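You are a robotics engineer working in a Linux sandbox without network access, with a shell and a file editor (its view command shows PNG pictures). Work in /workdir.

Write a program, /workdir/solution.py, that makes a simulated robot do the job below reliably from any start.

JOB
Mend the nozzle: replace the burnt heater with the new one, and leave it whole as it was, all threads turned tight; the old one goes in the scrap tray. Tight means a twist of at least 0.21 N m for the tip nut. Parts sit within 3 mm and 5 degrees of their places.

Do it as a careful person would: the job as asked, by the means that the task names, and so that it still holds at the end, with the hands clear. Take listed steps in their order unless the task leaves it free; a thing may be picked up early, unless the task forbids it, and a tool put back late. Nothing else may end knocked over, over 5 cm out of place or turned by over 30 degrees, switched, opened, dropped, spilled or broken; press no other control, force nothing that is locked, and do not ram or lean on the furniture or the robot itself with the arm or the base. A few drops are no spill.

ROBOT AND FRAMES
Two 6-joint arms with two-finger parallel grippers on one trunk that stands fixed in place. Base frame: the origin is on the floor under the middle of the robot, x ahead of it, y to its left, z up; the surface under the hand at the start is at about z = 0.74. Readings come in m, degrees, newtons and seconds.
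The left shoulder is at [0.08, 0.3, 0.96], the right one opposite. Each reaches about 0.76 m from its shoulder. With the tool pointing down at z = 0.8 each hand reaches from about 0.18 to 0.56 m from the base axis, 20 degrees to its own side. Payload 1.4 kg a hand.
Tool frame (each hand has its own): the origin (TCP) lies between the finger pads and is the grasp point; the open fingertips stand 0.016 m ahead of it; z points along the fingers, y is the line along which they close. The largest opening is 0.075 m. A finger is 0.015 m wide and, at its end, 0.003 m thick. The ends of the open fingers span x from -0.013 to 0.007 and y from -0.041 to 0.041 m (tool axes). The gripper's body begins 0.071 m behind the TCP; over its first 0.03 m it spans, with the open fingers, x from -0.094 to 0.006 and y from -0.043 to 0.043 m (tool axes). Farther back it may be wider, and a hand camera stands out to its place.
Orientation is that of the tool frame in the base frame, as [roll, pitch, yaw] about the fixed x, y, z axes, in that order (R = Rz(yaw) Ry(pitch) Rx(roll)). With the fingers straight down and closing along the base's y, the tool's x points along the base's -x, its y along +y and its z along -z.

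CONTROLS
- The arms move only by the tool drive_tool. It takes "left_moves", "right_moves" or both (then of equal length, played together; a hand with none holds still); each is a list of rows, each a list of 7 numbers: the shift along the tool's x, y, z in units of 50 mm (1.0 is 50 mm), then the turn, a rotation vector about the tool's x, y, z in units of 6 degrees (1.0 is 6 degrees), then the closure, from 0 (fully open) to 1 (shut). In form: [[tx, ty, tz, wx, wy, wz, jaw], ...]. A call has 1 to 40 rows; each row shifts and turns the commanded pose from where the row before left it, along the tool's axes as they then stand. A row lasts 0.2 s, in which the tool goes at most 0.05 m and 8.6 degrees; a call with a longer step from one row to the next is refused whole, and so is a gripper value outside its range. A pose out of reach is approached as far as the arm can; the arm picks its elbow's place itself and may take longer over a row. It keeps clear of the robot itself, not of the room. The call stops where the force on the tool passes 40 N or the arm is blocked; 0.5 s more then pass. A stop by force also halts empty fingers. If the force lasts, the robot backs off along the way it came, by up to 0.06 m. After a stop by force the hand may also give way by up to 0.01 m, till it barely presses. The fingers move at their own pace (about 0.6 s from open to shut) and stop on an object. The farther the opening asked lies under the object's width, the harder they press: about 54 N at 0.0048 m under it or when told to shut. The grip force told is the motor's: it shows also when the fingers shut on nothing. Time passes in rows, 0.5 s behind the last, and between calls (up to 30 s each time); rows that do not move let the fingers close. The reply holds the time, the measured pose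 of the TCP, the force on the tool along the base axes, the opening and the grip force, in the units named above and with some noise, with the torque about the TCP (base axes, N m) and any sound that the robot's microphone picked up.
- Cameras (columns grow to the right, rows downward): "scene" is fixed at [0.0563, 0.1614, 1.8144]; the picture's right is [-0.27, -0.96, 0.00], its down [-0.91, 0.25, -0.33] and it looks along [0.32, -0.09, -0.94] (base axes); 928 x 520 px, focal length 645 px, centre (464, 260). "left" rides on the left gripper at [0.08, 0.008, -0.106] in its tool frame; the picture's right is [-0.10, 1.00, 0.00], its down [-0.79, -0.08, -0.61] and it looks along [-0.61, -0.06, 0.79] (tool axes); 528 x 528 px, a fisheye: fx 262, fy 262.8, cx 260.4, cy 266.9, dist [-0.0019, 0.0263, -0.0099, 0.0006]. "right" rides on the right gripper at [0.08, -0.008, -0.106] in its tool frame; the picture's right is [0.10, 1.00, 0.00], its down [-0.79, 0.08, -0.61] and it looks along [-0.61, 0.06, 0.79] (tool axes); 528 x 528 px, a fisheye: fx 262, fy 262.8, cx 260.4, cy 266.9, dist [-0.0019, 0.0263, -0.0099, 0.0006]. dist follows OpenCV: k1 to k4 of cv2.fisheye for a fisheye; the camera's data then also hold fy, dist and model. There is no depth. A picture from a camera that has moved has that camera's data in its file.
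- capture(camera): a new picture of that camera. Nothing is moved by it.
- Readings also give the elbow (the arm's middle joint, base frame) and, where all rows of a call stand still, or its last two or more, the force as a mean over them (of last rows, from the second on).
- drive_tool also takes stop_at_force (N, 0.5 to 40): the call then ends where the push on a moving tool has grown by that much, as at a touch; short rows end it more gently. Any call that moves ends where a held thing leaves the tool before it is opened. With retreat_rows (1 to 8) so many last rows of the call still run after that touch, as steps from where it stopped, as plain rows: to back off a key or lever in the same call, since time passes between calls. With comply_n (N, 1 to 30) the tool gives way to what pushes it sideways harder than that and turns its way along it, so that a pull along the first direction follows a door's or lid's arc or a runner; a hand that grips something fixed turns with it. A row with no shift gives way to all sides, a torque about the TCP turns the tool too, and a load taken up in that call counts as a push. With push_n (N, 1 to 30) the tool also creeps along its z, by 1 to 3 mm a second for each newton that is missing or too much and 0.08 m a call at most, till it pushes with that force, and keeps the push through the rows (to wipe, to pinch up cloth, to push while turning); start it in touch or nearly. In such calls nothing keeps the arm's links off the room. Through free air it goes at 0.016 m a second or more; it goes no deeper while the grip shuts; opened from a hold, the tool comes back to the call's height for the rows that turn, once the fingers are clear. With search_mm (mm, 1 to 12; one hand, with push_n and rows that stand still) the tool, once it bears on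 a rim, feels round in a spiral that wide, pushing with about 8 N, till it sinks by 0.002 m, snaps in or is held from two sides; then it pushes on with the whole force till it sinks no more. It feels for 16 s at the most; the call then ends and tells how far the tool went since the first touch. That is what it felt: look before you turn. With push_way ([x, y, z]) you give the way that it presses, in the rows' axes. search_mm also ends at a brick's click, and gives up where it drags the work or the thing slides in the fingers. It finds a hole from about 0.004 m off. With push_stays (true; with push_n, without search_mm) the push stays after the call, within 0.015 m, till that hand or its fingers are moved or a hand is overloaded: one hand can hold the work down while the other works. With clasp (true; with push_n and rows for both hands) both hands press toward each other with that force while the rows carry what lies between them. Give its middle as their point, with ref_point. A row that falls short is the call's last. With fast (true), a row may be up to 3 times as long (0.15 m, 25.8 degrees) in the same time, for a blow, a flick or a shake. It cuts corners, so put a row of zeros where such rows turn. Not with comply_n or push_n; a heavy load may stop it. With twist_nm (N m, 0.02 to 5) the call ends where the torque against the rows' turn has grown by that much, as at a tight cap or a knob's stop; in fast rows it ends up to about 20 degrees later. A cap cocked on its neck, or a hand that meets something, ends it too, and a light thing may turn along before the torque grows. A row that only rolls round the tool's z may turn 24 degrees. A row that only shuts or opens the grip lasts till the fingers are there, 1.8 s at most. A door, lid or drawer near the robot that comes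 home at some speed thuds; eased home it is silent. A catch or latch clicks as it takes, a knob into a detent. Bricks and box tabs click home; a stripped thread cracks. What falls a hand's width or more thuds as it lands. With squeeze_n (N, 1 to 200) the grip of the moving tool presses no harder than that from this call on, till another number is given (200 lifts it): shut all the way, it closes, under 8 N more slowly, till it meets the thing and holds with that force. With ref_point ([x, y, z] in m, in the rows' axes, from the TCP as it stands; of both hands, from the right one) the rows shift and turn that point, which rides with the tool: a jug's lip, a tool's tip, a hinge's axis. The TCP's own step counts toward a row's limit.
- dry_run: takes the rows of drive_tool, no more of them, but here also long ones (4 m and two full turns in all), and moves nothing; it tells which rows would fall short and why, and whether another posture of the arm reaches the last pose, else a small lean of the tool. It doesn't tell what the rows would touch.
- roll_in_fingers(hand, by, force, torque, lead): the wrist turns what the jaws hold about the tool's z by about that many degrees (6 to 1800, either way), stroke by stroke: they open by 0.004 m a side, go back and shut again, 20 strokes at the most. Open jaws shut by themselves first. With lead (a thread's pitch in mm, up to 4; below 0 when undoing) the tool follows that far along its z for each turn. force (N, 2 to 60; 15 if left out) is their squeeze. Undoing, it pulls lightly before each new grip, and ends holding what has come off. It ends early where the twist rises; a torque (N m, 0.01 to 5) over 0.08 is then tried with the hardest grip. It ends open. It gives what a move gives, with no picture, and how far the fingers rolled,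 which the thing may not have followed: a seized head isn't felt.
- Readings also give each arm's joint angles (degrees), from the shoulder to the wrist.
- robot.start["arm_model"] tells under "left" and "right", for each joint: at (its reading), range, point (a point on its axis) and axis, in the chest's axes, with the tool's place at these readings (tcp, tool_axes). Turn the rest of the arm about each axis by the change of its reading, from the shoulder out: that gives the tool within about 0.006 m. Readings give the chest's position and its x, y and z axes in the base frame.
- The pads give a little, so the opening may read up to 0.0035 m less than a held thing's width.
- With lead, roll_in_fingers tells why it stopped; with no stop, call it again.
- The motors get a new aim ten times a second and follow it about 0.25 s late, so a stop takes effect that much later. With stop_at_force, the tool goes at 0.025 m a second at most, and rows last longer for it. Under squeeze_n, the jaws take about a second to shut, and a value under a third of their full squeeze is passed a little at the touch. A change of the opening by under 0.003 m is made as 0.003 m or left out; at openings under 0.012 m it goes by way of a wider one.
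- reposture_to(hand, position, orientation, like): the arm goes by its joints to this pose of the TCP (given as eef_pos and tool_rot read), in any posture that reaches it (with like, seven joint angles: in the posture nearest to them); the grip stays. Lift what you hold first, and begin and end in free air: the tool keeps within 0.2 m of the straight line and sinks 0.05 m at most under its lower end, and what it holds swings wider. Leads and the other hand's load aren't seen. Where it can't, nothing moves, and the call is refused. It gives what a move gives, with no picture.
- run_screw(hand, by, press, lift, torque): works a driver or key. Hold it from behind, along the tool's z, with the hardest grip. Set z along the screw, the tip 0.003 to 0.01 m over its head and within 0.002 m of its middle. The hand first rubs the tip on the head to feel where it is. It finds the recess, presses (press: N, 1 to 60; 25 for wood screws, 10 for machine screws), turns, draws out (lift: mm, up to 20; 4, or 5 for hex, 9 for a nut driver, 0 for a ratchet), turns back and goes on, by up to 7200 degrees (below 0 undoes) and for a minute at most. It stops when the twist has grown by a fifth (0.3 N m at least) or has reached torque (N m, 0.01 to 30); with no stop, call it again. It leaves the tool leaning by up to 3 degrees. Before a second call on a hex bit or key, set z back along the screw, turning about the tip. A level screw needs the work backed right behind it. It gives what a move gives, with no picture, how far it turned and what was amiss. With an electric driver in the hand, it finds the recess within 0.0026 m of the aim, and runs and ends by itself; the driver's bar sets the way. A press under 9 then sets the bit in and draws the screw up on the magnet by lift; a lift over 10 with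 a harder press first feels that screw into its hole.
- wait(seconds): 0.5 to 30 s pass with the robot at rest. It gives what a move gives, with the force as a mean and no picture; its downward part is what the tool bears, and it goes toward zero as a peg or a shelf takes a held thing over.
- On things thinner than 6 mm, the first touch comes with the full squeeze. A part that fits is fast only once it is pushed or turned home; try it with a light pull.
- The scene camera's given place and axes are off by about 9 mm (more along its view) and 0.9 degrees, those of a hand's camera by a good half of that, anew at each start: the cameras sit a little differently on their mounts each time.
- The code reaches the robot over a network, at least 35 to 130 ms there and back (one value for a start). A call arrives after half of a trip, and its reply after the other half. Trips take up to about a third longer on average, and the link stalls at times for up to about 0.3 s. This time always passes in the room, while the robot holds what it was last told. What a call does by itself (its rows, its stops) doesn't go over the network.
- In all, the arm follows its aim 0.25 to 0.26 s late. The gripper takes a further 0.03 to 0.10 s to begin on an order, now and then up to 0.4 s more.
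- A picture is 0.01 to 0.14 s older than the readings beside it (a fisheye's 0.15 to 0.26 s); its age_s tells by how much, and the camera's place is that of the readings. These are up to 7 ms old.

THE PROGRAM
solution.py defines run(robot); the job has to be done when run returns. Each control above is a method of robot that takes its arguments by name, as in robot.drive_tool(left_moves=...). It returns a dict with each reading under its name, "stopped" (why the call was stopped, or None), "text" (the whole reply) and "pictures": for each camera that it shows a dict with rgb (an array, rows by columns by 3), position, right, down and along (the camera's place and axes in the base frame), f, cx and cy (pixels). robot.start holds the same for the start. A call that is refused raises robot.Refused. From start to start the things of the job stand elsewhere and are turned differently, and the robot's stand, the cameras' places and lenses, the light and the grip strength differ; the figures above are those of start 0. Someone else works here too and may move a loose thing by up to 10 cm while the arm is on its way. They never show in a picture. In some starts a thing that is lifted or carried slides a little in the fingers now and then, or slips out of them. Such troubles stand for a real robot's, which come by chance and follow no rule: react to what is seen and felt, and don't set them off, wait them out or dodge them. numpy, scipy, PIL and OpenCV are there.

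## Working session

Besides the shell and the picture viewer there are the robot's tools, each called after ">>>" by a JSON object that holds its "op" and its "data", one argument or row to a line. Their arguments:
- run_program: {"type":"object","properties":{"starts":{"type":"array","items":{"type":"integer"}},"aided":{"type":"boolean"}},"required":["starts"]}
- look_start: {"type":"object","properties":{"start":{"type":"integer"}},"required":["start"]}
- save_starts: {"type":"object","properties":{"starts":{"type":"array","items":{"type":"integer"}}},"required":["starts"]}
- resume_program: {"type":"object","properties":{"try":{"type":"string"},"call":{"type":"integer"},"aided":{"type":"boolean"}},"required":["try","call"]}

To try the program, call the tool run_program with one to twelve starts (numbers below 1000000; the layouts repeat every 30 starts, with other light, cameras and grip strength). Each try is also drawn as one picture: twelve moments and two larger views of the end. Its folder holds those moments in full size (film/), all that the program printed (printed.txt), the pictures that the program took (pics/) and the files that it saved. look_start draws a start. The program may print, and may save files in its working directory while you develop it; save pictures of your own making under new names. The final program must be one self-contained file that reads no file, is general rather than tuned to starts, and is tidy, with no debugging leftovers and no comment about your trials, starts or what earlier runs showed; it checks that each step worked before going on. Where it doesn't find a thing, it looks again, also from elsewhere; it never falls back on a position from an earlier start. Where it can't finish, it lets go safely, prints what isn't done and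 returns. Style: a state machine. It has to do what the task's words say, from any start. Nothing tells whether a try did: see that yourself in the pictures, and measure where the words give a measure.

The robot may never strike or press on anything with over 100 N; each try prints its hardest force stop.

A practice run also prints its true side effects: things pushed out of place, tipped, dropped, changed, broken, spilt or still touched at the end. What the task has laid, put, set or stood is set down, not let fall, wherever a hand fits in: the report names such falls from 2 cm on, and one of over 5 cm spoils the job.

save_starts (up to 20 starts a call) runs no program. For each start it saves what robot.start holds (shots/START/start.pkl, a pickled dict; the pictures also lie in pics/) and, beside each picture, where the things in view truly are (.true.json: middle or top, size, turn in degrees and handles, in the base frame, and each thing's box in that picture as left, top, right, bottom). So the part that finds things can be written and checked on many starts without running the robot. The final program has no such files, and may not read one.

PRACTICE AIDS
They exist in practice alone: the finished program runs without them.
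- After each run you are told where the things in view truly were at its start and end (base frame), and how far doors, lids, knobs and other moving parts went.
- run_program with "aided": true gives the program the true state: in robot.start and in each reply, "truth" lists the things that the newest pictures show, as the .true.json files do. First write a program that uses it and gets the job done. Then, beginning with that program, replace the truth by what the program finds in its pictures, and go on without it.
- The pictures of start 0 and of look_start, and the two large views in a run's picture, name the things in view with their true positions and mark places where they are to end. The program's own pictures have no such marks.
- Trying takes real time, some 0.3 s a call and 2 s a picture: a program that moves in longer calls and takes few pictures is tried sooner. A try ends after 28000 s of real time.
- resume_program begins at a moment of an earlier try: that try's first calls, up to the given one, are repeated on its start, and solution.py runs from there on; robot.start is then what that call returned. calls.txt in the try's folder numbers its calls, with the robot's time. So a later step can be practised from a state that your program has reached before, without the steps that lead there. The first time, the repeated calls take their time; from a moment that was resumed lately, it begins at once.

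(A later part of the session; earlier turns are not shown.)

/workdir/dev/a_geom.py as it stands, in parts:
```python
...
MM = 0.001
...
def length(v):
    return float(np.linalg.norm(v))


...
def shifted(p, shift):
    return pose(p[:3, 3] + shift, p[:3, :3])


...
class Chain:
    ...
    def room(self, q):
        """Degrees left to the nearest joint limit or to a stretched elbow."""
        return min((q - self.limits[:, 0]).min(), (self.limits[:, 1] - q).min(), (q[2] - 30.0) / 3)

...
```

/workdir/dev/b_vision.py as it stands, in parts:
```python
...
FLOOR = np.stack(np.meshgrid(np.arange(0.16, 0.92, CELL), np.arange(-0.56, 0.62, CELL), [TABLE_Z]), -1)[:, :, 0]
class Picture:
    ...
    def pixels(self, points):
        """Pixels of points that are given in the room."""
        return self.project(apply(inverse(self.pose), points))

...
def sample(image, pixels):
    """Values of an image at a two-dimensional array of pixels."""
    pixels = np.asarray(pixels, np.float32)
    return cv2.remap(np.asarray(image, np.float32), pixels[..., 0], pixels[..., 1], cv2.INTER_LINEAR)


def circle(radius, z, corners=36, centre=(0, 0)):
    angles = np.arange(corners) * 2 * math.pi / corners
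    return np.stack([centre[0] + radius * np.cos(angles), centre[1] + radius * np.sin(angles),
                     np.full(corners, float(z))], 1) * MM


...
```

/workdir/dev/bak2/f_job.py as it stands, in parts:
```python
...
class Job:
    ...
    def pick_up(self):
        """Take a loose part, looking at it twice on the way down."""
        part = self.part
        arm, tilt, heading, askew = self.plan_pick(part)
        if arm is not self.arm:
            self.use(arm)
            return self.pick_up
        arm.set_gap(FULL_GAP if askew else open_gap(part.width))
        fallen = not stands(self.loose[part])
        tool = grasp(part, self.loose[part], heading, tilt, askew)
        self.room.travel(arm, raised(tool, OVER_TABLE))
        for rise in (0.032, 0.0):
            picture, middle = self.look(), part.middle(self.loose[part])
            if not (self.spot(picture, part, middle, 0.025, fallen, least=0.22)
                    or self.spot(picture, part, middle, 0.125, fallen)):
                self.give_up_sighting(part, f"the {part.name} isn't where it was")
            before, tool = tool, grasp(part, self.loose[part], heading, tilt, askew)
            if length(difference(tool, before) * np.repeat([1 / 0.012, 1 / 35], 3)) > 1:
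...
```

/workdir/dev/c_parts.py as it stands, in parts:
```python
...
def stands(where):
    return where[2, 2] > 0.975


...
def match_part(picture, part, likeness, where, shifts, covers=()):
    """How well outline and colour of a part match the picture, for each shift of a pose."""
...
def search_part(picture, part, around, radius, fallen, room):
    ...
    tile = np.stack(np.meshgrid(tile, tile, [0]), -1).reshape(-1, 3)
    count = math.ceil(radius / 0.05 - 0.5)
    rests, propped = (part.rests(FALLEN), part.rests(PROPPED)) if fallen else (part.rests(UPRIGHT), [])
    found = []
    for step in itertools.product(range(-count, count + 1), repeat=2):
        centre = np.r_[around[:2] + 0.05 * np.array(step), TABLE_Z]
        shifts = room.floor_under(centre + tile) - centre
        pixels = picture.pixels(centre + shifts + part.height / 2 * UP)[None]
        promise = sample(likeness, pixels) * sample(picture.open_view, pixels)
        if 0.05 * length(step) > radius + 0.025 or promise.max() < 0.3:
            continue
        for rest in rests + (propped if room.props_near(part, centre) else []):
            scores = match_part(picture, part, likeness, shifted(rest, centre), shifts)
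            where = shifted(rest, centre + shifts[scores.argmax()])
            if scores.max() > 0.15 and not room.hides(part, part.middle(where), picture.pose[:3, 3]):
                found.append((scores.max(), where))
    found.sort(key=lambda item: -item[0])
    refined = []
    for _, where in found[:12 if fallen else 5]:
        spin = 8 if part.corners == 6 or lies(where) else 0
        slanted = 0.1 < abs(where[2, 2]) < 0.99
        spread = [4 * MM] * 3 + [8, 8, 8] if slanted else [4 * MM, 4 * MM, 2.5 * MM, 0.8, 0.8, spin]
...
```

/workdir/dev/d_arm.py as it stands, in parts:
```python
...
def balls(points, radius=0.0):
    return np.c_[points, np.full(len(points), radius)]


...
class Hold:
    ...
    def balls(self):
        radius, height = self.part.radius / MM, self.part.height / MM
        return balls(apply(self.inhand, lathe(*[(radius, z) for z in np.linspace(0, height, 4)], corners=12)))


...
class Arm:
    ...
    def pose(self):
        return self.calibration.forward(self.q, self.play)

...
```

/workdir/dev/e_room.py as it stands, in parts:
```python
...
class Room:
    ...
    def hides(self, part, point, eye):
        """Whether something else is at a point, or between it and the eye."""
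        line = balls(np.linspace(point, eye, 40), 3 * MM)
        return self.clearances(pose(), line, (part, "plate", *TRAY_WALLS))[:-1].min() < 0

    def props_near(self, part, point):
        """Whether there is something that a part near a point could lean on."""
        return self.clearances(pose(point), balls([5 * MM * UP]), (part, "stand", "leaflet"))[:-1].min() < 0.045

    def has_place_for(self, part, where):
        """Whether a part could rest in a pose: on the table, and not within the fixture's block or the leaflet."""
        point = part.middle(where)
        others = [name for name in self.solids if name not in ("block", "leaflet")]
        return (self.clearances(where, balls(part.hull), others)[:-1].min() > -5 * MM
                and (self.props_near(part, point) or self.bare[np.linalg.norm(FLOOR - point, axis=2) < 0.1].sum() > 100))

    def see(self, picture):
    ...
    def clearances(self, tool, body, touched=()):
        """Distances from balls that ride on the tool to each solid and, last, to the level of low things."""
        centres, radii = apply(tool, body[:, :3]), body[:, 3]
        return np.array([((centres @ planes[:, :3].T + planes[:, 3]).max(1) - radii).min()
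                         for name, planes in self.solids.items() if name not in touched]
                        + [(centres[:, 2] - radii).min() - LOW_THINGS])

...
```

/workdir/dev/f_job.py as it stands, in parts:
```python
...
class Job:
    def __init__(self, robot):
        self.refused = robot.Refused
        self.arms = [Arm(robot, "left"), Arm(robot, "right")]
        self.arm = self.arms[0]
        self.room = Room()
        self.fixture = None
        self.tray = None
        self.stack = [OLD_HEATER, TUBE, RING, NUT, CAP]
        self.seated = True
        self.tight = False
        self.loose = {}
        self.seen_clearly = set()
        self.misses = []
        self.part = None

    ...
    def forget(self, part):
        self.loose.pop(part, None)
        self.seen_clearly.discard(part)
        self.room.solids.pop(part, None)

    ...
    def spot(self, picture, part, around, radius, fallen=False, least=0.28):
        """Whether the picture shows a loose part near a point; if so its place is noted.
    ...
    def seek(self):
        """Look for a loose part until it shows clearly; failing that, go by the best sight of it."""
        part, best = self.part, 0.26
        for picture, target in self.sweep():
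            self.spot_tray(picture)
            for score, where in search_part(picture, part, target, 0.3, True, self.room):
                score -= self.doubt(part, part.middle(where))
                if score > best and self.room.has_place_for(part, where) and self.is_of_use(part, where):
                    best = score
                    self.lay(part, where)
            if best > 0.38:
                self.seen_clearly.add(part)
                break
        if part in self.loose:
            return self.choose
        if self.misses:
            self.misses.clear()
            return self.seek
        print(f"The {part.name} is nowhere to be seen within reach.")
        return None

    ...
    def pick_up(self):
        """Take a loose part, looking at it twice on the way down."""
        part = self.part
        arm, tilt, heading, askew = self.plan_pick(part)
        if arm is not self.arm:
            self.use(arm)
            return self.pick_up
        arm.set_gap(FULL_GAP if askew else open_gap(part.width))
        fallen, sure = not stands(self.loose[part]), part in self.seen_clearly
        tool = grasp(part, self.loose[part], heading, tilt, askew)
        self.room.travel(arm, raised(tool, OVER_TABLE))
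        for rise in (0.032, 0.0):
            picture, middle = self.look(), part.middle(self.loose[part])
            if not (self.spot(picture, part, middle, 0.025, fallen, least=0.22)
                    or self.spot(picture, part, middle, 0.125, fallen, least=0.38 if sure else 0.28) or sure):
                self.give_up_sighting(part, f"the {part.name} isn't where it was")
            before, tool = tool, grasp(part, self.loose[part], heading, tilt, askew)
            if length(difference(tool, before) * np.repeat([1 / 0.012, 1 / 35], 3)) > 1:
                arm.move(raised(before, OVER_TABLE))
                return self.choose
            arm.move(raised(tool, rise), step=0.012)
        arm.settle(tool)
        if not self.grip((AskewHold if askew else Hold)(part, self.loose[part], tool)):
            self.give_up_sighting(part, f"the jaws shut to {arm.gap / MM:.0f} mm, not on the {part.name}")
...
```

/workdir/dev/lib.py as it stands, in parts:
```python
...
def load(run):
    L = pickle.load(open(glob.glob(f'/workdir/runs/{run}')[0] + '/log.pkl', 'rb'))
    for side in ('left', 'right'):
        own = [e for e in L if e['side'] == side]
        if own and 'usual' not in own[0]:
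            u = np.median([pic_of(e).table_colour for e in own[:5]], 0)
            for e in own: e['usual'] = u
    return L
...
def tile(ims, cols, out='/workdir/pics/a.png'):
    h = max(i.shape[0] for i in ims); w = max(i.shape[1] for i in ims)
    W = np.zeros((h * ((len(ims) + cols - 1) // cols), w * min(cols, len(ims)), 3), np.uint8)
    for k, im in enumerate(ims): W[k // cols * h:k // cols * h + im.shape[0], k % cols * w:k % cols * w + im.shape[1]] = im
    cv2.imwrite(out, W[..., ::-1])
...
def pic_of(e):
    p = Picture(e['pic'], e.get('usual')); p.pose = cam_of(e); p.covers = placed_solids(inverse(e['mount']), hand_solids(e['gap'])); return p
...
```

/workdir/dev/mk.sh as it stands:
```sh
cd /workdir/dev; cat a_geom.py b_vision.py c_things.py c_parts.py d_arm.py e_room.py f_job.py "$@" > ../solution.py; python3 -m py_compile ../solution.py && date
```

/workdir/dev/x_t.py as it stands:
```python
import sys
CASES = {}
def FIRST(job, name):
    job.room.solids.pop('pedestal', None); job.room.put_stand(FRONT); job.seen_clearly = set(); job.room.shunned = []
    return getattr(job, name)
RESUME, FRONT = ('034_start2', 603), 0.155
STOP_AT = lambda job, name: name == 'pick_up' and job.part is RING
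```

```bash
cd /workdir/dev && grep "==\|>>>\|lay\|spot" /workdir/runs/036_start2/dev.txt | cut -c1-230 | head -60
```

```text
[ 603    0.0] == seek part=shield tube arm=left stack=1 cpu=1
[ 642 1121.1]   lay shield tube [279.6  85.9 768.9] axis=[-0.03 -0.79 -0.61] err=[101.6 -28.8   9.9] truetilt=90 [(0.26, -1), (0.26, -1), (0.26, -1), (0.21, 1)]
[ 657 1217.1]   lay shield tube [479.5 145.  767.3] axis=[ 0.94 -0.02 -0.35] err=[301.5  30.3   8.3] truetilt=90 [(0.45, -1), (0.38, -1), (0.33, -1), (0.3, 0)]
[ 688 1437.9]   lay shield tube [ 391.6 -606.4  757.7] axis=[1.   0.03 0.  ] err=[ 213.5 -721.1   -1.3] truetilt=90 [(0.39, 0), (0.39, 0), (0.33, 0), (0.16, 0)]
[ 688 1437.9] == pick_up part=shield tube arm=right stack=1 cpu=405
[ 692 1457.9]   spot shield tube r=0.025 -> False False ('true', array([178.1, 114.7, 759. ]), 90, [(0.12, 0), (0.11, 0), (0.1, 0), (0.09, 0)])
[ 692 1457.9]   spot shield tube r=0.125 -> False False ('true', array([178.1, 114.7, 759. ]), 90, [(0.23, 0), (0.21, 0), (0.18, 0), (0.18, 0)])
[ 695 1462.7]   spot shield tube r=0.025 -> False False ('true', array([178.1, 114.7, 759. ]), 90, [(0.13, 0), (0.13, 0), (0.1, 0), (0.07, 0)])
[ 695 1462.7]   spot shield tube r=0.125 -> False False ('true', array([178.1, 114.7, 759. ]), 90, [(0.33, 0), (0.28, 0), (0.27, 0), (0.21, 0)])
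[ 700 1471.8] >>> Trouble: the jaws shut to 0 mm, not on the shield tube.
[ 700 1471.8] == recover part=shield tube arm=right stack=1 cpu=411
[ 703 1475.6] == seek part=shield tube arm=right stack=1 cpu=411
[ 743 1673.0]   lay shield tube [279.8  84.9 772.5] axis=[ 0.01 -0.76 -0.65] err=[101.7 -29.8  13.5] truetilt=90 [(0.33, -1), (0.28, -1), (0.19, 1), (0.18, 1)]
[ 758 1766.8]   lay shield tube [481.4 144.7 758.5] axis=[ 1.    0.01 -0.  ] err=[303.3  30.1  -0.5] truetilt=90 [(0.44, -1), (0.42, -1), (0.38, 0), (0.37, 0)]
[ 758 1766.8] == pick_up part=shield tube arm=left stack=1 cpu=617
[ 762 1788.2]   spot shield tube r=0.025 -> False False ('true', array([178.1, 114.7, 759. ]), 90, [(0.09, 0), (0.09, 0), (0.08, 0), (0.08, 0)])
[ 762 1788.2]   spot shield tube r=0.125 -> False False ('true', array([178.1, 114.7, 759. ]), 90, [(0.11, 0), (0.1, 1), (0.1, 1), (0.09, 1)])
[ 765 1796.7]   spot shield tube r=0.025 -> False False ('true', array([178.1, 114.7, 759. ]), 90, [(0.14, 0), (0.14, 0), (0.08, 1), (0.08, -1)])
[ 765 1796.7]   spot shield tube r=0.125 -> False False ('true', array([178.1, 114.7, 759. ]), 90, [(0.11, 1), (0.09, 0), (0.09, 1), (0.08, 0)])
[ 768 1808.4] >>> Trouble: the jaws shut to 0 mm, not on the shield tube.
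[ 768 1808.4] == recover part=shield tube arm=left stack=1 cpu=631
[ 771 1812.3] == seek part=shield tube arm=left stack=1 cpu=631
[ 789 1915.8]   lay shield tube [274.7  59.2 768.4] axis=[ 0.04 -0.39 -0.92] err=[ 96.6 -55.5   9.4] truetilt=90 [(0.48, -1), (0.38, -1), (0.38, -1), (0.32, -1)]
[ 795 1958.9]   lay shield tube [187.4 126.5 758.4] axis=[ 0.58 -0.81 -0.  ] err=[ 9.3 11.8 -0.6] truetilt=90 [(0.37, 0), (0.31, 1), (0.29, -1), (0.27, -1)]
[ 859 2360.0]   lay shield tube [ 297.9 -614.8  757.3] axis=[-0.96 -0.29  0.  ] err=[ 119.8 -729.5   -1.7] truetilt=90 [(0.6, 0), (0.6, 0), (0.56, 0), (0.54, 0)]
[ 859 2360.0] == pick_up part=shield tube arm=right stack=1 cpu=1029
[ 863 2383.6]   spot shield tube r=0.025 -> False False ('true', array([178.1, 114.7, 759. ]), 90, [(0.11, 0), (0.09, -1), (0.08, 0), (0.08, 0)])
[ 863 2383.6]   spot shield tube r=0.125 -> False False ('true', array([178.1, 114.7, 759. ]), 90, [(0.22, 0), (0.18, -1), (0.17, 0), (0.15, 0)])
[ 866 2388.5]   spot shield tube r=0.025 -> False False ('true', array([178.1, 114.7, 759. ]), 90, [(0.09, -1), (0.08, 0), (0.07, 1), (0.06, 0)])
[ 866 2388.5]   spot shield tube r=0.125 -> False False ('true', array([178.1, 114.7, 759. ]), 90, [(0.19, -1), (0.19, -1), (0.17, 1), (0.16, 1)])
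[ 870 2396.7] >>> Trouble: the jaws shut to 0 mm, not on the shield tube.
[ 870 2396.7] == recover part=shield tube arm=right stack=1 cpu=1035
[ 873 2400.4] == seek part=shield tube arm=right stack=1 cpu=1035
[ 898 2518.7]   lay shield tube [186.3 126.  758.4] axis=[ 0.58 -0.81 -0.  ] err=[ 8.2 11.3 -0.6] truetilt=90 [(0.4, 0), (0.31, -1), (0.3, 1), (0.29, -1)]
[ 898 2518.7] == pick_up part=shield tube arm=left stack=1 cpu=1117
[ 902 2544.6]   spot shield tube r=0.025 -> True [157.7 128.8 757.8] axis=[ 0.75 -0.67  0.  ] err=[-1.7 -2.6 -1.1] truetilt=90 scores=[(0.38, 0), (0.38, 0), (0.16, 0), (0.16, 0)]
[ 903 2546.0] == pick_up part=shield tube arm=left stack=1 cpu=1119
[ 907 2549.9]   spot shield tube r=0.025 -> True [157.6 127.8 757.6] axis=[ 0.76 -0.65  0.  ] err=[-1.5 -3.2 -1.4] truetilt=90 scores=[(0.36, 0), (0.36, 0), (0.35, 0), (0.35, 0)]
[ 910 2552.8]   spot shield tube r=0.025 -> True [157.3 129.1 759.7] axis=[ 0.75 -0.66  0.  ] err=[-2.1 -2.2  0.8] truetilt=90 scores=[(0.52, 0), (0.52, 0), (0.42, 0), (0.42, 0)]
[ 917 2560.1] == park part=shield tube arm=left stack=1 cpu=1120
[ 929 2579.8]   spot shield tube r=0.075 -> True [391.6 131.7 756.6] axis=[-0.87 -0.5   0.  ] err=[-1.2  0.  -2.4] truetilt=90 scores=[(0.31, 0), (0.17, -1), (0.17, -1), (0.16, -1)]
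[ 929 2579.8] == pick_up part=shield tube arm=left stack=1 cpu=1124
[ 934 2595.8]   spot shield tube r=0.025 -> True [346.3 106.6 758.9] axis=[ 0.88  0.48 -0.01] err=[-2.8 -0.6 -0.2] truetilt=90 scores=[(0.43, 0), (0.3, 0), (0.14, 0), (0.11, 0)]
[ 935 2597.2] == pick_up part=shield tube arm=left stack=1 cpu=1125
[ 939 2606.1]   spot shield tube r=0.025 -> True [349.3 104.8 757.5] axis=[ 0.88  0.47 -0.  ] err=[ 0.2 -2.6 -1.6] truetilt=90 scores=[(0.31, 0), (0.31, 0), (0.31, 0), (0.22, 0)]
[ 942 2608.9]   spot shield tube r=0.025 -> True [348.3 107.2 756.4] axis=[ 0.87  0.49 -0.  ] err=[-1.   0.1 -2.7] truetilt=90 scores=[(0.45, 0), (0.45, 0), (0.18, 0), (0.18, 0)]
[ 949 2617.3] == park part=shield tube arm=left stack=1 cpu=1127
[ 963 2637.8]   spot shield tube r=0.075 -> True [302.5 153.  739.7] axis=[ 0.01 -0.01  1.  ] err=[-1.6  2.  -0.3] truetilt=0 scores=[(0.57, 1), (0.42, -1), (0.13, -1), (0.13, 1)]
[ 963 2637.8] == pick_up part=shield tube arm=left stack=1 cpu=1129
[ 967 2645.9]   spot shield tube r=0.025 -> True [304.2 151.7 739.7] axis=[ 0.01 -0.01  1.  ] err=[ 0.1  0.7 -0.3] truetilt=0 scores=[(0.58, 1)]
[ 970 2648.5]   spot shield tube r=0.025 -> True [303.7 152.2 739.8] axis=[ 0.01 -0.01  1.  ] err=[-0.4  1.2 -0.2] truetilt=0 scores=[(0.62, 1)]
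[ 976 2655.7] == put_on part=shield tube arm=left stack=1 cpu=1130
[1004 2691.0] == leave_on part=shield tube arm=left stack=1 cpu=1131
[1009 2695.6] == pick_up part=insulating ring arm=left stack=2 cpu=1131
```

```bash
cd /workdir/dev && grep "==\|>>>\|lay\|spot" /workdir/runs/035_start28/dev.txt | cut -c1-200 | head -14; sed -n 1,60p lib.py; grep -n "FLOOR =\|CELL =" *.py | head -4; grep -n "look#" /workdir/runs/036_start2/dev.txt | awk -F'[][ ]+' '$2==688||$2==859||$2==758||$2==692' | cut -c1-60
```

```text
[ 302    0.0] == seek part=burnt heater arm=left stack=0 cpu=0
[ 311  477.9]   lay burnt heater [186.1  52.8 755.8] axis=[-0.61  0.79 -0.01] err=[2.5 1.  0.8] truetilt=90 [(0.42, 0), (0.42, 0), (0.21, 0), (0.2, 0)]
[ 311  477.9] == pick_up part=burnt heater arm=left stack=0 cpu=7
[ 315  489.2]   spot burnt heater r=0.025 -> True [198.7  26.8 754.7] axis=[-0.61  0.79 -0.  ] err=[-1.7 -3.2 -0.3] truetilt=90 scores=[(0.54, 0), (0.53, 0), (0.06, 0), (0.05, 1)]
[ 318  492.1]   spot burnt heater r=0.025 -> True [199.2  28.4 756. ] axis=[-0.62  0.79 -0.  ] err=[-1.4 -1.8  0.9] truetilt=90 scores=[(0.42, 0), (0.41, 0), (0.07, 0), (0.07, 0)]
[ 325  501.2] == park part=burnt heater arm=left stack=0 cpu=8
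[ 338  521.3]   spot burnt heater r=0.075 -> True [349.3   0.6 740.2] axis=[0. 0. 1.] err=[-0.8 -1.4 -0.3] truetilt=0 scores=[(0.82, 1), (0.26, 0), (0.22, 0), (0.15, 0)]
[ 338  521.3] == pick_up part=burnt heater arm=left stack=0 cpu=10
[ 342  529.1]   spot burnt heater r=0.025 -> True [350.6   2.7 740.8] axis=[0. 0. 1.] err=[0.4 0.7 0.3] truetilt=0 scores=[(0.79, 1)]
[ 345  531.8]   spot burnt heater r=0.025 -> True [350.8   2.2 740.6] axis=[ 0. -0.  1.] err=[0.6 0.2 0.1] truetilt=0 scores=[(0.78, 1)]
[ 352  539.7] == scrap part=burnt heater arm=left stack=0 cpu=12
[ 365  557.2]   spot burnt heater r=0.025 -> True [548.5  18.7 744.6] axis=[ 0. -0.  1.] err=[ 1.7 -0.7  1.1] truetilt=0 scores=[(0.74, 1)]
[ 365  557.2] == pick_up part=new heater arm=left stack=0 cpu=13
import sys, pickle, glob
exec(open('/workdir/dev/a_geom.py').read()); exec(open('/workdir/dev/b_vision.py').read()); exec(open('/workdir/dev/c_things.py').read()); exec(open('/workdir/dev/c_parts.py').read())
np.set_printoptions(precision=4, suppress=True, linewidth=200)
def load(run):
    L = pickle.load(open(glob.glob(f'/workdir/runs/{run}')[0] + '/log.pkl', 'rb'))
    for side in ('left', 'right'):
        own = [e for e in L if e['side'] == side]
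        if own and 'usual' not in own[0]:
            u = np.median([pic_of(e).table_colour for e in own[:5]], 0)
            for e in own: e['usual'] = u
    return L
def cam_of(e): return e['tool'] @ e['mount']
def overlay(e, curves, box, z=4, cam=None, gamma=.75):
    pic = Picture(e['pic']); cam = cam_of(e) if cam is None else cam
    im = (255 * (pic.rgb[box[1]:box[3], box[0]:box[2]] / 255) ** gamma).astype(np.uint8)
    im = cv2.resize(im, None, fx=z, fy=z, interpolation=cv2.INTER_CUBIC)
    for pts in curves:
        px = (pic.project(apply(inverse(cam), pts)) - box[:2] + .5) * z - .5
        for p in px: cv2.circle(im, (int(round(p[0])), int(round(p[1]))), 1, (255, 0, 255), -1)
    return im
def tile(ims, cols, out='/workdir/pics/a.png'):
    h = max(i.shape[0] for i in ims); w = max(i.shape[1] for i in ims)
    W = np.zeros((h * ((len(ims) + cols - 1) // cols), w * min(cols, len(ims)), 3), np.uint8)
    for k, im in enumerate(ims): W[k // cols * h:k // cols * h + im.shape[0], k % cols * w:k % cols * w + im.shape[1]] = im
    cv2.imwrite(out, W[..., ::-1])
def side_rect(e, n, z0, z1, half=25, s=8):
    pic = Picture(e['pic']); cam = cam_of(e)
    v = unit((n - cam[:3, 3]) * [1, 1, 0]); a = np.cross(v, UP)
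    xs = np.arange(-half, half, 1 / s); zs = np.arange(z1, z0, -1 / s)
    P = n + (xs[None, :, None] * a + zs[:, None, None] * UP) * MM
    im = sample(pic.rgb, pic.project(apply(inverse(cam), P.reshape(-1, 3))).reshape(len(zs), len(xs), 2))
    im = (255 * (im / 255) ** .75).astype(np.uint8)
    for z in range(z0, z1, 10):
        y = int((z1 - z) * s); cv2.line(im, (0, y), (30, y), (255, 255, 0), 1); cv2.putText(im, str(z), (0, y - 2), 0, .45, (255, 255, 0), 1)
    for x in range(-20, 21, 5):
        for y in range(0, im.shape[0], 20): im[y:y + 3, int((x + half) * s)] = (255, 0, 255)
    return im
def top_rect(e, c, half=24, s=8, cam=None):
    pic = Picture(e['pic']); cam = cam_of(e) if cam is None else cam
    xs = np.arange(-half, half, 1 / s)
    P = np.asarray(c) + (xs[None, :, None] * np.array([1., 0, 0]) - xs[:, None, None] * np.array([0, 1., 0])) * MM
    im = sample(pic.rgb, pic.project(apply(inverse(cam), P.reshape(-1, 3))).reshape(len(xs), len(xs), 2))
    im = (255 * (im / 255) ** .6).astype(np.uint8)
    for x in range(-20, 21, 5):
        for y in range(-20, 21, 5): cv2.circle(im, (int((x + half) * s), int((y + half) * s)), 1, (255, 0, 255), -1)
    return im
import json
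def layout(i):
    T={}
    for c in ('scene','left','right'):
        d=json.load(open(f'/workdir/shots/{i}/pics/000_{c}.true.json'))
        d=d if isinstance(d,list) else d.get('things',d)
        for t in d: T[t['name']]=t
    return T
def start_of(i): return pickle.load(open(f'/workdir/shots/{i}/start.pkl','rb'))
def pic_of(e):
    p = Picture(e['pic'], e.get('usual')); p.pose = cam_of(e); p.covers = placed_solids(inverse(e['mount']), hand_solids(e['gap'])); return p
def draw(pic, solids, where, box=(0,0,528,528), z=1):
    pts,_,_ = outline_marks(pic, placed_solids(inverse(pic.pose)@where, solids) + pic.covers)
    im = cv2.resize((255*(pic.rgb[box[1]:box[3], box[0]:box[2]]/255)**.75).astype(np.uint8), None, fx=z, fy=z, interpolation=cv2.INTER_CUBIC)
b_vision.py:12:CELL = 4 * MM
b_vision.py:13:FLOOR = np.stack(np.meshgrid(np.arange(0.16, 0.92, CELL), np.arange(-0.56, 0.62, CELL), [TABLE_Z]), -1)[:, :, 0]
c_things.py:23:TRAY_FLOOR = 4 * MM
87:[ 688 1437.9]   look#27 sighted=False trim=[ 0.1 -0.3  1.
93:[ 692 1457.9]   look#28 sighted=False trim=[ 0.1 -0.3  1.
165:[ 758 1766.8]   look#47 sighted=True trim=[-0.3 -0.6 -0.
275:[ 859 2360.0]   look#78 sighted=False trim=[-0.1 -0.4  0
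```

```bash
cd /workdir/dev && sed -n 60,100p lib.py && cat > t31.py <<'E'
from lib import *
L = load('036_start2')
ims = []
for k, p in ((27, [.3916,-.6064,.7577]), (47, [.4814,.1447,.7585]), (78, [.2979,-.6148,.7573])):
    pic = pic_of(L[k]); im = (255*(pic.rgb/255)**.75).astype(np.uint8).copy()
    px = pic.pixels(np.array([p]))[0]; cv2.circle(im, tuple(int(v) for v in px), 22, (255,0,255), 1); ims.append(im)
tile(ims, 3)
E
python3 t31.py
```

```text
    im = cv2.resize((255*(pic.rgb[box[1]:box[3], box[0]:box[2]]/255)**.75).astype(np.uint8), None, fx=z, fy=z, interpolation=cv2.INTER_CUBIC)
    for p in (pic.project(pts) - box[:2] + .5)*z - .5: cv2.circle(im, (int(round(p[0])), int(round(p[1]))), 0 if z < 3 else 1, (255,0,255), -1)
    return im
def draw_part(pic, part, where, z=4, half=50):
    pts,_,_ = outline_marks(pic, part.solids(inverse(pic.pose)@where) + pic.covers, 3)
    c = np.clip(pic.pixels(part.middle(where)).round().astype(int), half, 527-half); box=(c[0]-half,c[1]-half,c[0]+half,c[1]+half)
    im = cv2.resize((255*(pic.rgb[box[1]:box[3], box[0]:box[2]]/255)**.7).astype(np.uint8), None, fx=z, fy=z, interpolation=cv2.INTER_CUBIC)
    for p in (pic.project(pts) - box[:2] + .5)*z - .5: cv2.circle(im, (int(round(p[0])), int(round(p[1]))), 1, (255,0,255), -1)
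    return im
def part_by(name): return {p.name:p for p in (CAP,NUT,RING,TUBE,OLD_HEATER,NEW_HEATER)}[name]
def to_world(e, t):
    N=e['N']; tn=[v['centre'] for k,v in e['truth'].items() if k in('shield tube','tip cap')][0]
    R=turn([0,0,wrapped(bearing(N[:3,0]),180)])
    return R@(np.array(t)-[tn[0],tn[1],.74])+N[:3,3]
def tone_at(pic, part, where):
    view=inverse(pic.pose); body=silhouette(apply(view@where,part.hull))[0]; body=.75*body+.25*part.middle(view@where)
    t=sample(pic.tones,pic.project(body)[None])[0]; return np.median(t,0).round(2), t.std(0).round(2)
def true_place(L, e, name):
    t = e['truth'].get(name)
    if not t or 'centre' not in t: return None
    e0 = next(x for x in L if 'shield tube' in x['truth'] or 'tip cap' in x['truth'])
    return to_world(dict(N=e['N'], truth=e0['truth']), t['centre'])
def crop_at(e, p3, half=45, z=4):
    p = pic_of(e); c = np.clip(p.pixels(p3).round().astype(int), half, 527-half)
    return cv2.resize((255*(p.rgb[c[1]-half:c[1]+half,c[0]-half:c[0]+half]/255)**.7).astype(np.uint8),None,fx=z,fy=z,interpolation=cv2.INTER_CUBIC)
for _f in ('d_arm','e_room','f_job'): exec(open(f'/workdir/dev/{_f}.py').read())
class U(pickle.Unpickler):
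    def persistent_load(self, i): return None if i[0]=='robot' else part_by(i[1]) if i[0]=='part' else globals()[i[1]]
    def find_class(self, m, n): return Exception if n=='Refused' else super().find_class(m, n)
def checkpoint(run, call): return U(open(f'/workdir/runs/{run}/cp_{call}.pkl','rb')).load()[0]
```

View /workdir/pics/a.png

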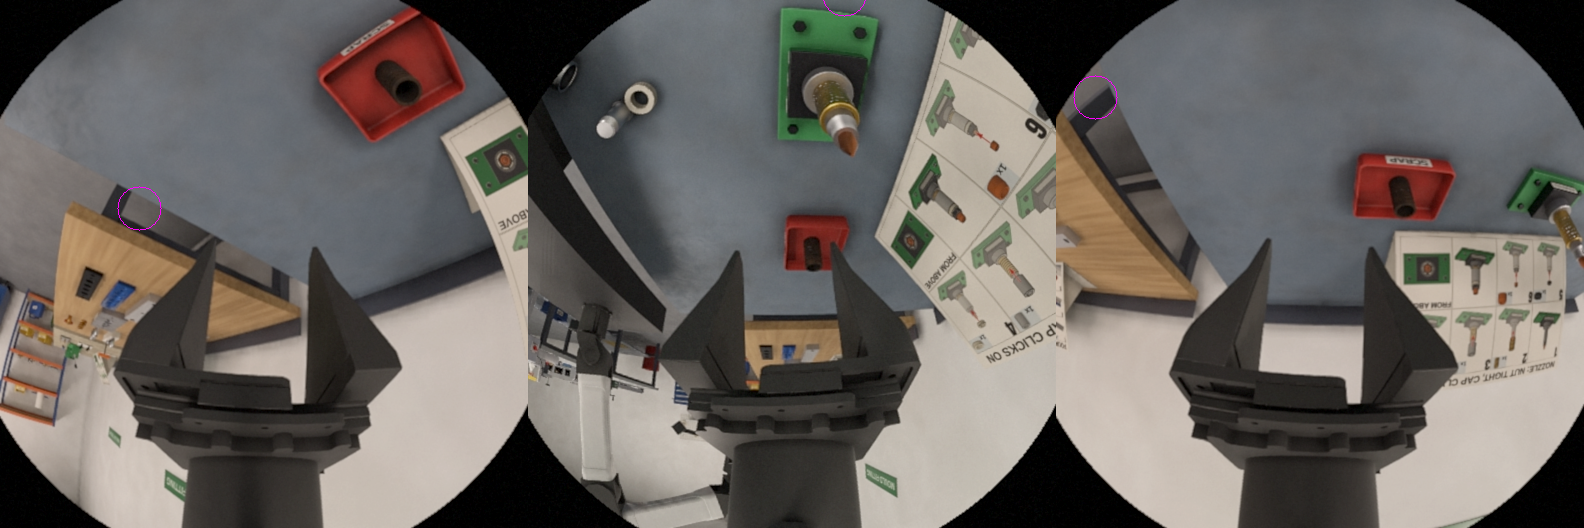

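```bash
cd /workdir/dev && python3 - <<'E'
import re
f = open('f_job.py').read()
f = f.replace("        self.seen_clearly = set()\n", "").replace("        self.seen_clearly.discard(part)\n", "")
f = f.replace("""            if best > 0.38:
                self.seen_clearly.add(part)
                break""", """            if best > 0.38:
                break""")
f = f.replace("""        fallen, sure = not stands(self.loose[part]), part in self.seen_clearly
""", """        fallen = not stands(self.loose[part])
""")
f = f.replace("""            if not (self.spot(picture, part, middle, 0.025, fallen, least=0.22)
                    or self.spot(picture, part, middle, 0.125, fallen, least=0.38 if sure else 0.28) or sure):
""", """            hidden = self.room.hides(part, middle, picture.pose[:3, 3])
            if not (self.spot(picture, part, middle, 0.025, fallen, least=0.22)
                    or self.spot(picture, part, middle, 0.125, fallen, least=0.38 if hidden else 0.28) or hidden):
""")
f = f.replace('"""Take a loose part, looking at it twice on the way down."""', '"""Take a loose part, looking at it twice on the way down unless something else hides it."""')
open('f_job.py','w').write(f)
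f = open('c_parts.py').read()
f = f.replace("""        promise = sample(likeness, pixels) * sample(picture.open_view, pixels)
        if 0.05 * length(step) > radius + 0.025 or promise.max() < 0.3:
""", """        shown = sample(picture.open_view, pixels)[0]
        if 0.05 * length(step) > radius + 0.025 or (sample(likeness, pixels) * shown).max() < 0.3:
""")
f = f.replace("scores = match_part(picture, part, likeness, shifted(rest, centre), shifts)\n", "scores = match_part(picture, part, likeness, shifted(rest, centre), shifts) * shown\n")
open('c_parts.py','w').write(f)
f = open('e_room.py').read()
f = f.replace("""        return (self.clearances(where, balls(part.hull), others)[:-1].min() > -5 * MM
                and (self.props_near(part, point) or self.bare[np.linalg.norm(FLOOR - point, axis=2) < 0.1].sum() > 100))
""", """        on_table = self.props_near(part, point) or self.bare[np.linalg.norm(FLOOR - point, axis=2) < 0.065].sum() > 100
        return on_table and self.clearances(where, balls(part.hull), others)[:-1].min() > -5 * MM
""")
open('e_room.py','w').write(f)
E
sed -n 1,140p b_vision.py
```

```text
# ---------------------------------------------------------------------------
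# Pictures, and fitting the outlines of known shapes to them
# ---------------------------------------------------------------------------
# What marks a shape's edge: weights of the fall of red, green and blue on leaving it, and of any change at all.
GREEN = np.array([-0.3, 1.0, -0.7, 0.0])
DARK = np.array([-0.3, -0.6, -0.1, 0.0])
BLACK = np.array([-0.2, -0.4, -0.4, 0.0])
RED = np.array([0.7, -0.8, -0.7, 0.0])
COPPER = np.array([0.8, -0.1, -0.9, 0.0])
ANY = np.array([0.0, 0.0, 0.0, 0.7])

CELL = 4 * MM
FLOOR = np.stack(np.meshgrid(np.arange(0.16, 0.92, CELL), np.arange(-0.56, 0.62, CELL), [TABLE_Z]), -1)[:, :, 0]


class Picture:
    """A hand camera's picture; pose is the camera's place in the room, usual the table's colour in that camera."""

    def __init__(self, data, usual=None):
        self.data, self.usual = data, usual
        self.rgb = np.asarray(data["rgb"], np.float32)
        axes = np.array([data["right"], data["down"], data["along"]], float).T
        self.pose = pose(data["position"], Rotation.from_matrix(axes).as_matrix())
        self.focal = np.array([data["f"], data.get("fy", data["f"])], float)
        self.centre = np.array([data["cx"], data["cy"]], float)
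        self.dist = np.array(data["dist"], float)
        self.size = np.array(self.rgb.shape[1::-1])
        self.covers = []

    def project(self, points):
        """Pixels of points that are given in the camera's frame."""
        radius = np.hypot(points[..., 0], points[..., 1]) + 1e-12
        theta = np.arctan2(radius, points[..., 2])
        k, t2 = self.dist, theta * theta
        theta = theta * (1 + t2 * (k[0] + t2 * (k[1] + t2 * (k[2] + t2 * k[3]))))
        pixels = points[..., :2] * (theta / radius)[..., None] * self.focal + self.centre
        return np.where(points[..., 2:] > 0, pixels, -1000.0)

    def pixels(self, points):
        """Pixels of points that are given in the room."""
        return self.project(apply(inverse(self.pose), points))

    def shows(self, pixels, margin=5):
        inside = (pixels > margin).all(-1) & (pixels < self.size - 1 - margin).all(-1)
        return inside & (np.linalg.norm(pixels - self.size / 2, axis=-1) < 0.525 * self.size[0] - margin)

    def covered(self, solids):
        """The same picture, with more solids hiding the room."""
        other = Picture(self.data, self.usual)
        other.pose, other.covers = self.pose, self.covers + [(points, None) for points in solids]
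        return other

    @cached_property
    def open_view(self):
        """1 where the picture shows the room, 0 where the hand or its load is."""
        view = self.shows(np.stack(np.meshgrid(*map(np.arange, self.size)), -1)).astype(np.float32)
        for points, _ in self.covers:
            corners = silhouette(points)[0]
            ways = np.roll(corners, -1, 0) - corners
            line = corners[:, None] + np.linspace(0, 1, 8)[:, None] * ways[:, None]
            cv2.fillPoly(view, [np.round(self.project(line.reshape(-1, 3))).astype(np.int32)], 0)
        return cv2.erode(view, np.ones((7, 7), np.uint8))

    @cached_property
    def table_colour(self):
        pixels = self.pixels(FLOOR[20:-20:3, 15:100:3])
        colours = sample(self.rgb, pixels)[sample(self.open_view, pixels) > 0.5]
        if self.usual is not None:
            colours = colours[(np.abs(tones_of(colours, self.usual)) < [0.45, 0.1, 0.06]).all(1)]
        return np.median(colours, 0) if len(colours) > 30 else self.usual

    @cached_property
    def tones(self):
        return tones_of(cv2.GaussianBlur(self.rgb, (0, 0), 0.8), self.table_colour)

    @cached_property
    def grain(self):
        """The direction of edges as (cos, sin) of twice their normal's angle, short where faint."""
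        smooth = cv2.GaussianBlur(np.log(self.rgb + 25), (0, 0), 0.9)
        dx, dy = cv2.Sobel(smooth, cv2.CV_32F, 1, 0), cv2.Sobel(smooth, cv2.CV_32F, 0, 1)
        tensor = np.dstack([(dx * dx).sum(2), (dy * dy).sum(2), (dx * dy).sum(2)])
        xx, yy, xy = cv2.GaussianBlur(tensor, (0, 0), 1.0).transpose(2, 0, 1)
        return np.dstack([xx - yy, 2 * xy]) * (self.open_view / (xx + yy + 0.04))[..., None]

    def edge_strength(self, pixels, normals):
        """From -1 to 1, how well the edges at pixels agree with the given normals."""
        grain, across, down = sample(self.grain, pixels), normals[..., 0], normals[..., 1]
        return grain[..., 0] * (across ** 2 - down ** 2) + grain[..., 1] * 2 * across * down

    def edges(self, pixels, normals, colours, reach):
        """Along each outward normal, the place where that colour falls off most."""
        steps = np.arange(-reach - 1.5, reach + 1.51, 0.5)
        line = pixels[:, None] + steps[None, :, None] * normals[:, None]
        along = np.stack([-normals[:, 1], normals[:, 0]], 1)[:, None]
        profile = sum(sample(self.rgb, line + aside * along) for aside in (-0.8, 0, 0.8)) / 3
        change = profile[:, :-4] - profile[:, 4:]
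        fall = np.einsum("nsc,nc->ns", np.dstack([change, np.linalg.norm(change, axis=2)]), colours)
        best = np.argmax(fall[:, 1:-1], 1) + 1
        before, peak, after = (fall[np.arange(len(best)), best + k] for k in (-1, 0, 1))
        offset = steps[best + 2] + 0.25 * (before - after) / np.minimum(before - 2 * peak + after, -1e-6)
        found = (peak >= before) & (peak >= after) & (peak > 6)
        return pixels + np.where(found, offset, 0)[:, None] * normals, found


def tones_of(colours, table):
    """Lightness, warmth and greenness, each as a logarithm against the table's colour."""
    red, green, blue = np.moveaxis(np.log((colours + 8) / (table + 8)), -1, 0)
    return np.stack([(red + green + blue) / 3, red - blue, green - (red + blue) / 2], -1)


def sample(image, pixels):
    """Values of an image at a two-dimensional array of pixels."""
    pixels = np.asarray(pixels, np.float32)
    return cv2.remap(np.asarray(image, np.float32), pixels[..., 0], pixels[..., 1], cv2.INTER_LINEAR)


def circle(radius, z, corners=36, centre=(0, 0)):
    angles = np.arange(corners) * 2 * math.pi / corners
    return np.stack([centre[0] + radius * np.cos(angles), centre[1] + radius * np.sin(angles),
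                     np.full(corners, float(z))], 1) * MM


def lathe(*profile, **shape):
    """Corner points of a convex solid from (radius, height) pairs in mm."""
    return np.vstack([circle(radius, z, **shape) for radius, z in profile])


def block(half_x, half_y, low, high):
    return np.array([[x, y, z] for z in (low, high) for x in (-half_x, half_x) for y in (-half_y, half_y)]) * MM


def placed_solids(where, solids):
    return [(apply(where, points), colour) for points, colour in solids]


def silhouette(points):
    """Outline of a convex solid seen from the origin, and its edges' inward normals."""
    ahead = unit(points.mean(0))
    across = unit(np.cross(ahead, [0.31, 0.9, 0.1]))
    local = points @ np.array([across, np.cross(ahead, across), ahead]).T
```

```bash
cd /workdir/dev && sh mk.sh x_dev.py x_t.py
```

```text
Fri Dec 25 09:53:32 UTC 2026
```

>>> {"op": "resume_program", "data": {
  "try": "034_start2",
  "call": 603,
  "aided": true
}}

```text
start 2: the program ran to its end; ended at 3129 s after 712 calls; force stops 0; side effects: hn shield was dropped, not set down; hn heater was dropped, not set down; hn burnt was dropped, not set down; picture: runs/037_start2/film.png
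truly, at the start (base frame, m): new heater middle [0.557, -0.076, 0.768], turned -3.0 degrees; shield tube middle [0.48, 0.05, 0.823], turned -90.0 degrees; insulating ring middle [0.48, 0.05, 0.853], turned -90.0 degrees; tip nut middle [0.48, 0.05, 0.865], turned -90.0 degrees; tip cap middle [0.48, 0.05, 0.881], turned -90.0 degrees; burnt heater middle [0.48, 0.05, 0.817], turned -90.0 degrees; scrap top [0.5, -0.23, 0.744], turned -90.0 degrees; scrap tray middle [0.5, -0.23, 0.754], turned -90.0 degrees; core middle [0.249, 0.03, 0.764], turned -78.0 degrees; leaflet middle [0.697, 0.001, 0.873], turned -87.0 degrees
truly, at the end (base frame, m): new heater middle [0.48, 0.05, 0.818], turned -99.0 degrees; shield tube middle [0.48, 0.051, 0.823], turned 11.0 degrees; insulating ring middle [0.28, 0.042, 0.745], turned 171.0 degrees; tip nut middle [0.439, 0.19, 0.746], turned -45.0 degrees; burnt heater middle [0.498, -0.232, 0.771], turned 103.0 degrees; scrap top [0.5, -0.23, 0.744], turned -90.0 degrees; leaflet middle [0.697, 0.001, 0.873], turned -87.0 degrees; core middle [0.249, 0.03, 0.764], turned -78.0 degrees; scrap tray middle [0.5, -0.23, 0.754], turned -90.0 degrees
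Trouble: the shield tube isn't where it was.
Trouble: the shield tube doesn't show where it was set down.
Trouble: the shield tube doesn't show where it was set down.
Trouble: the shield tube doesn't show where it was set down.
end pick_up clock 3129.0 calls 1315
```

```bash
cd /workdir/dev && grep "==\|>>>\|lay\|spot" /workdir/runs/037_start2/dev.txt | cut -c1-200 | head -16; sed -i "s/('034_start2', 603), 0.155/('034_start5', 409), 0.144/; s/^STOP_AT.*/STOP_AT = lambda job, name: name == 'pick_up' and job.part is TUBE/" x_t.py && sh mk.sh x_dev.py x_t.py
```

```text
[ 603    0.0] == seek part=shield tube arm=left stack=1 cpu=0
[ 642 1144.2]   lay shield tube [423.7 219.9 767.6] axis=[ 0.34 -0.56 -0.75] err=[245.6 105.2   8.6] truetilt=90 [(0.32, -1), (0.25, -1), (0.22, 1), (0.2, 1)]
[ 709 1590.4] == pick_up part=shield tube arm=right stack=1 cpu=527
[ 710 1612.8] == pick_up part=shield tube arm=left stack=1 cpu=528
[ 714 1619.5]   spot shield tube r=0.025 -> False False ('true', array([178.1, 114.7, 759. ]), 90, [(0.21, -1), (0.19, 1), (0.19, 1), (0.18, 1)])
[ 714 1619.5]   spot shield tube r=0.125 -> False False ('true', array([178.1, 114.7, 759. ]), 90, [(0.21, -1), (0.19, 1), (0.19, 1), (0.18, 1)])
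[ 714 1619.5] >>> Trouble: the shield tube isn't where it was.
[ 714 1619.5] == recover part=shield tube arm=left stack=1 cpu=536
[ 716 1628.1] == seek part=shield tube arm=left stack=1 cpu=536
[ 734 1728.3]   lay shield tube [275.2  57.9 768.6] axis=[ 0.07 -0.42 -0.9 ] err=[ 97.1 -56.7   9.6] truetilt=90 [(0.47, -1), (0.47, -1), (0.43, -1), (0.32, -1)]
[ 755 1870.4]   lay shield tube [280.3  84.8 772.1] axis=[ 0.04 -0.76 -0.64] err=[102.2 -29.8  13.1] truetilt=90 [(0.34, -1), (0.28, -1), (0.22, -1), (0.22, 1)]
[ 822 2351.6] == pick_up part=shield tube arm=right stack=1 cpu=1082
[ 823 2373.3] == pick_up part=shield tube arm=left stack=1 cpu=1083
[ 827 2381.6]   spot shield tube r=0.025 -> False False ('true', array([178.1, 114.7, 759. ]), 90, [(0.19, -1), (0.16, -1), (0.14, -1), (0.14, -1)])
[ 827 2381.6]   spot shield tube r=0.125 -> True [274.4  55.1 784.9] axis=[ 0.  0. -1.] err=[ 96.4 -59.5   0.9] truetilt=90 scores=[(0.29, -1), (0.24, -1), (0.23, 1), (0.22, -1)]
[ 828 2388.0] == pick_up part=shield tube arm=left stack=1 cpu=1089
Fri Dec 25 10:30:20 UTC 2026
```

>>> {"op": "resume_program", "data": {
  "try": "034_start5",
  "call": 409,
  "aided": true
}}

```text
start 5: the program ran to its end; ended at 1390 s after 314 calls; force stops 0; side effects: none; picture: runs/038_start5/film.png
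truly, at the start (base frame, m): new heater middle [0.537, 0.319, 0.768], turned -35.0 degrees; shield tube middle [0.48, 0.2, 0.823], turned -90.0 degrees; insulating ring middle [0.48, 0.2, 0.853], turned -90.0 degrees; tip nut middle [0.48, 0.2, 0.865], turned -90.0 degrees; tip cap middle [0.48, 0.2, 0.881], turned -90.0 degrees; burnt heater middle [0.48, 0.2, 0.817], turned -90.0 degrees; scrap top [0.512, 0.014, 0.744], turned 22.0 degrees; core middle [0.249, 0.18, 0.764], turned -78.0 degrees; scrap tray middle [0.512, 0.014, 0.754], turned 22.0 degrees; leaflet middle [0.755, 0.088, 0.873], turned -87.0 degrees
truly, at the end (base frame, m): new heater middle [0.534, 0.373, 0.755], turned -104.0 degrees; shield tube middle [0.476, 0.387, 0.758], turned -52.0 degrees; insulating ring middle [0.353, 0.301, 0.745], turned -75.0 degrees; tip nut middle [0.418, 0.337, 0.755], turned -114.0 degrees; tip cap middle [0.418, 0.253, 0.748], turned -62.0 degrees; burnt heater middle [0.51, 0.014, 0.771], turned -119.0 degrees; scrap top [0.512, 0.014, 0.744], turned 22.0 degrees; core middle [0.249, 0.18, 0.764], turned -78.0 degrees
Trouble: the new heater isn't where it was.
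Trouble: the new heater isn't where it was.
Trouble: the new heater isn't where it was.
Trouble: the new heater isn't where it was.
Trouble: the new heater isn't where it was.
Trouble: the new heater isn't where it was.
Not done: the new heater isn't fitted; the shield tube isn't fitted; the insulating ring isn't fitted; the tip nut isn't fitted; the tip cap isn't fitted; the tip nut isn't tightened.
end wind_up clock 1390.1 calls 723
```

```bash
cd /workdir/dev && grep "==\|>>>\|lay\|spot" /workdir/runs/038_start5/dev.txt | cut -c1-200 | head -26; sed -i "s/('034_start5', 409), 0.144/('034_start6', 406), 0.158/; s/^STOP_AT.*/STOP_AT = lambda job, name: name == 'pick_up' and job.part is TUBE/" x_t.py && sh mk.sh x_dev.py x_t.py
```

```text
[ 409    0.0] == seek part=new heater arm=left stack=0 cpu=0
[ 412  740.1]   lay new heater [535.6 368.2 752.4] axis=[ 0.96 -0.28 -0.01] err=[ 1.4  1.7 -2.6] truetilt=90 [(0.51, 0), (0.5, 0), (0.5, 0), (0.5, 0)]
[ 412  740.1] == pick_up part=new heater arm=left stack=0 cpu=3
[ 416  749.5]   spot new heater r=0.025 -> False False ('true', array([534.2, 366.5, 755. ]), 90, [(0.15, 0), (0.06, 0), (0.05, 0), (0.05, 0)])
[ 416  749.5]   spot new heater r=0.125 -> False False ('true', array([534.2, 366.5, 755. ]), 90, [(0.15, 0), (0.06, 0), (0.05, 0), (0.05, 0)])
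[ 416  749.5] >>> Trouble: the new heater isn't where it was.
[ 416  749.5] == recover part=new heater arm=left stack=0 cpu=4
[ 418  751.8] == seek part=new heater arm=left stack=0 cpu=4
[ 421  757.3]   lay new heater [535.8 368.7 752.2] axis=[-0.96  0.28  0.  ] err=[ 1.6  2.3 -2.8] truetilt=90 [(0.58, 0), (0.57, 0), (0.57, 0), (0.12, 0)]
[ 421  757.3] == pick_up part=new heater arm=left stack=0 cpu=6
[ 425  766.6]   spot new heater r=0.025 -> False False ('true', array([534.2, 366.5, 755. ]), 90, [(0.14, 0), (0.06, 0), (0.05, 0), (0.05, 0)])
[ 425  766.6]   spot new heater r=0.125 -> False False ('true', array([534.2, 366.5, 755. ]), 90, [(0.14, 0), (0.06, 0), (0.06, 0), (0.05, 0)])
[ 425  766.6] >>> Trouble: the new heater isn't where it was.
[ 425  766.6] == recover part=new heater arm=left stack=0 cpu=8
[ 427  769.0] == seek part=new heater arm=left stack=0 cpu=8
[ 430  774.5]   lay new heater [535.6 368.7 751.9] axis=[-0.96  0.29  0.  ] err=[ 1.4  2.3 -3.1] truetilt=90 [(0.5, 0), (0.49, 0), (0.48, 0), (0.12, 0)]
[ 433  781.7]   lay new heater [536.5 366.9 751.7] axis=[-0.96  0.3  -0.  ] err=[ 2.3  0.4 -3.3] truetilt=90 [(0.55, 0), (0.55, 0), (0.52, 0), (0.16, 0)]
[ 463  843.1]   lay new heater [537.7 367.9 751.7] axis=[-0.96  0.3  -0.  ] err=[ 3.5  1.4 -3.3] truetilt=90 [(0.56, 0), (0.56, 0), (0.56, 0), (0.54, 0)]
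[ 533  992.2] == pick_up part=new heater arm=right stack=0 cpu=36
[ 534  998.9] == pick_up part=new heater arm=left stack=0 cpu=37
[ 538 1007.1]   spot new heater r=0.025 -> False False ('true', array([534.2, 366.5, 755. ]), 90, [(0.13, 0), (0.05, 0), (0.05, 0), (0.04, 0)])
[ 538 1007.1]   spot new heater r=0.125 -> False False ('true', array([534.2, 366.5, 755. ]), 90, [(0.13, 0), (0.05, 0), (0.05, 0), (0.04, 0)])
[ 538 1007.1] >>> Trouble: the new heater isn't where it was.
[ 538 1007.1] == recover part=new heater arm=left stack=0 cpu=39
[ 540 1009.5] == seek part=new heater arm=left stack=0 cpu=39
[ 646 1229.5] == seek part=new heater arm=right stack=0 cpu=65
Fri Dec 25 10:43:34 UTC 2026
```

>>> {"op": "resume_program", "data": {
  "try": "034_start6",
  "call": 406,
  "aided": true
}}

```text
start 6: the program ran to its end; ended at 984 s after 178 calls; force stops 0; side effects: none; picture: runs/039_start6/film.png
truly, at the start (base frame, m): new heater middle [0.399, 0.016, 0.768], turned 19.0 degrees; shield tube middle [0.48, 0.1, 0.823], turned -90.0 degrees; insulating ring middle [0.48, 0.1, 0.853], turned -90.0 degrees; tip nut middle [0.48, 0.1, 0.865], turned -90.0 degrees; tip cap middle [0.48, 0.1, 0.881], turned -90.0 degrees; burnt heater middle [0.48, 0.1, 0.817], turned -90.0 degrees; scrap top [0.565, -0.064, 0.744], turned -84.0 degrees; core middle [0.249, 0.08, 0.764], turned -78.0 degrees; scrap tray middle [0.565, -0.064, 0.754], turned -84.0 degrees; leaflet middle [0.751, 0.153, 0.873], turned -87.0 degrees
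truly, at the end (base frame, m): new heater middle [0.48, 0.1, 0.818], turned 46.0 degrees; shield tube middle [0.339, 0.238, 0.765], turned -98.0 degrees; insulating ring middle [0.423, 0.236, 0.745], turned -74.0 degrees; tip nut middle [0.446, 0.591, 0.746], turned -39.0 degrees; tip cap middle [0.221, 0.162, 0.748], turned -9.0 degrees; burnt heater middle [0.551, -0.047, 0.771], turned 19.0 degrees; scrap top [0.565, -0.064, 0.744], turned -84.0 degrees; scrap tray middle [0.565, -0.064, 0.754], turned -84.0 degrees; core middle [0.249, 0.08, 0.764], turned -78.0 degrees; leaflet middle [0.751, 0.153, 0.873], turned -87.0 degrees
end pick_up clock 983.6 calls 584
```

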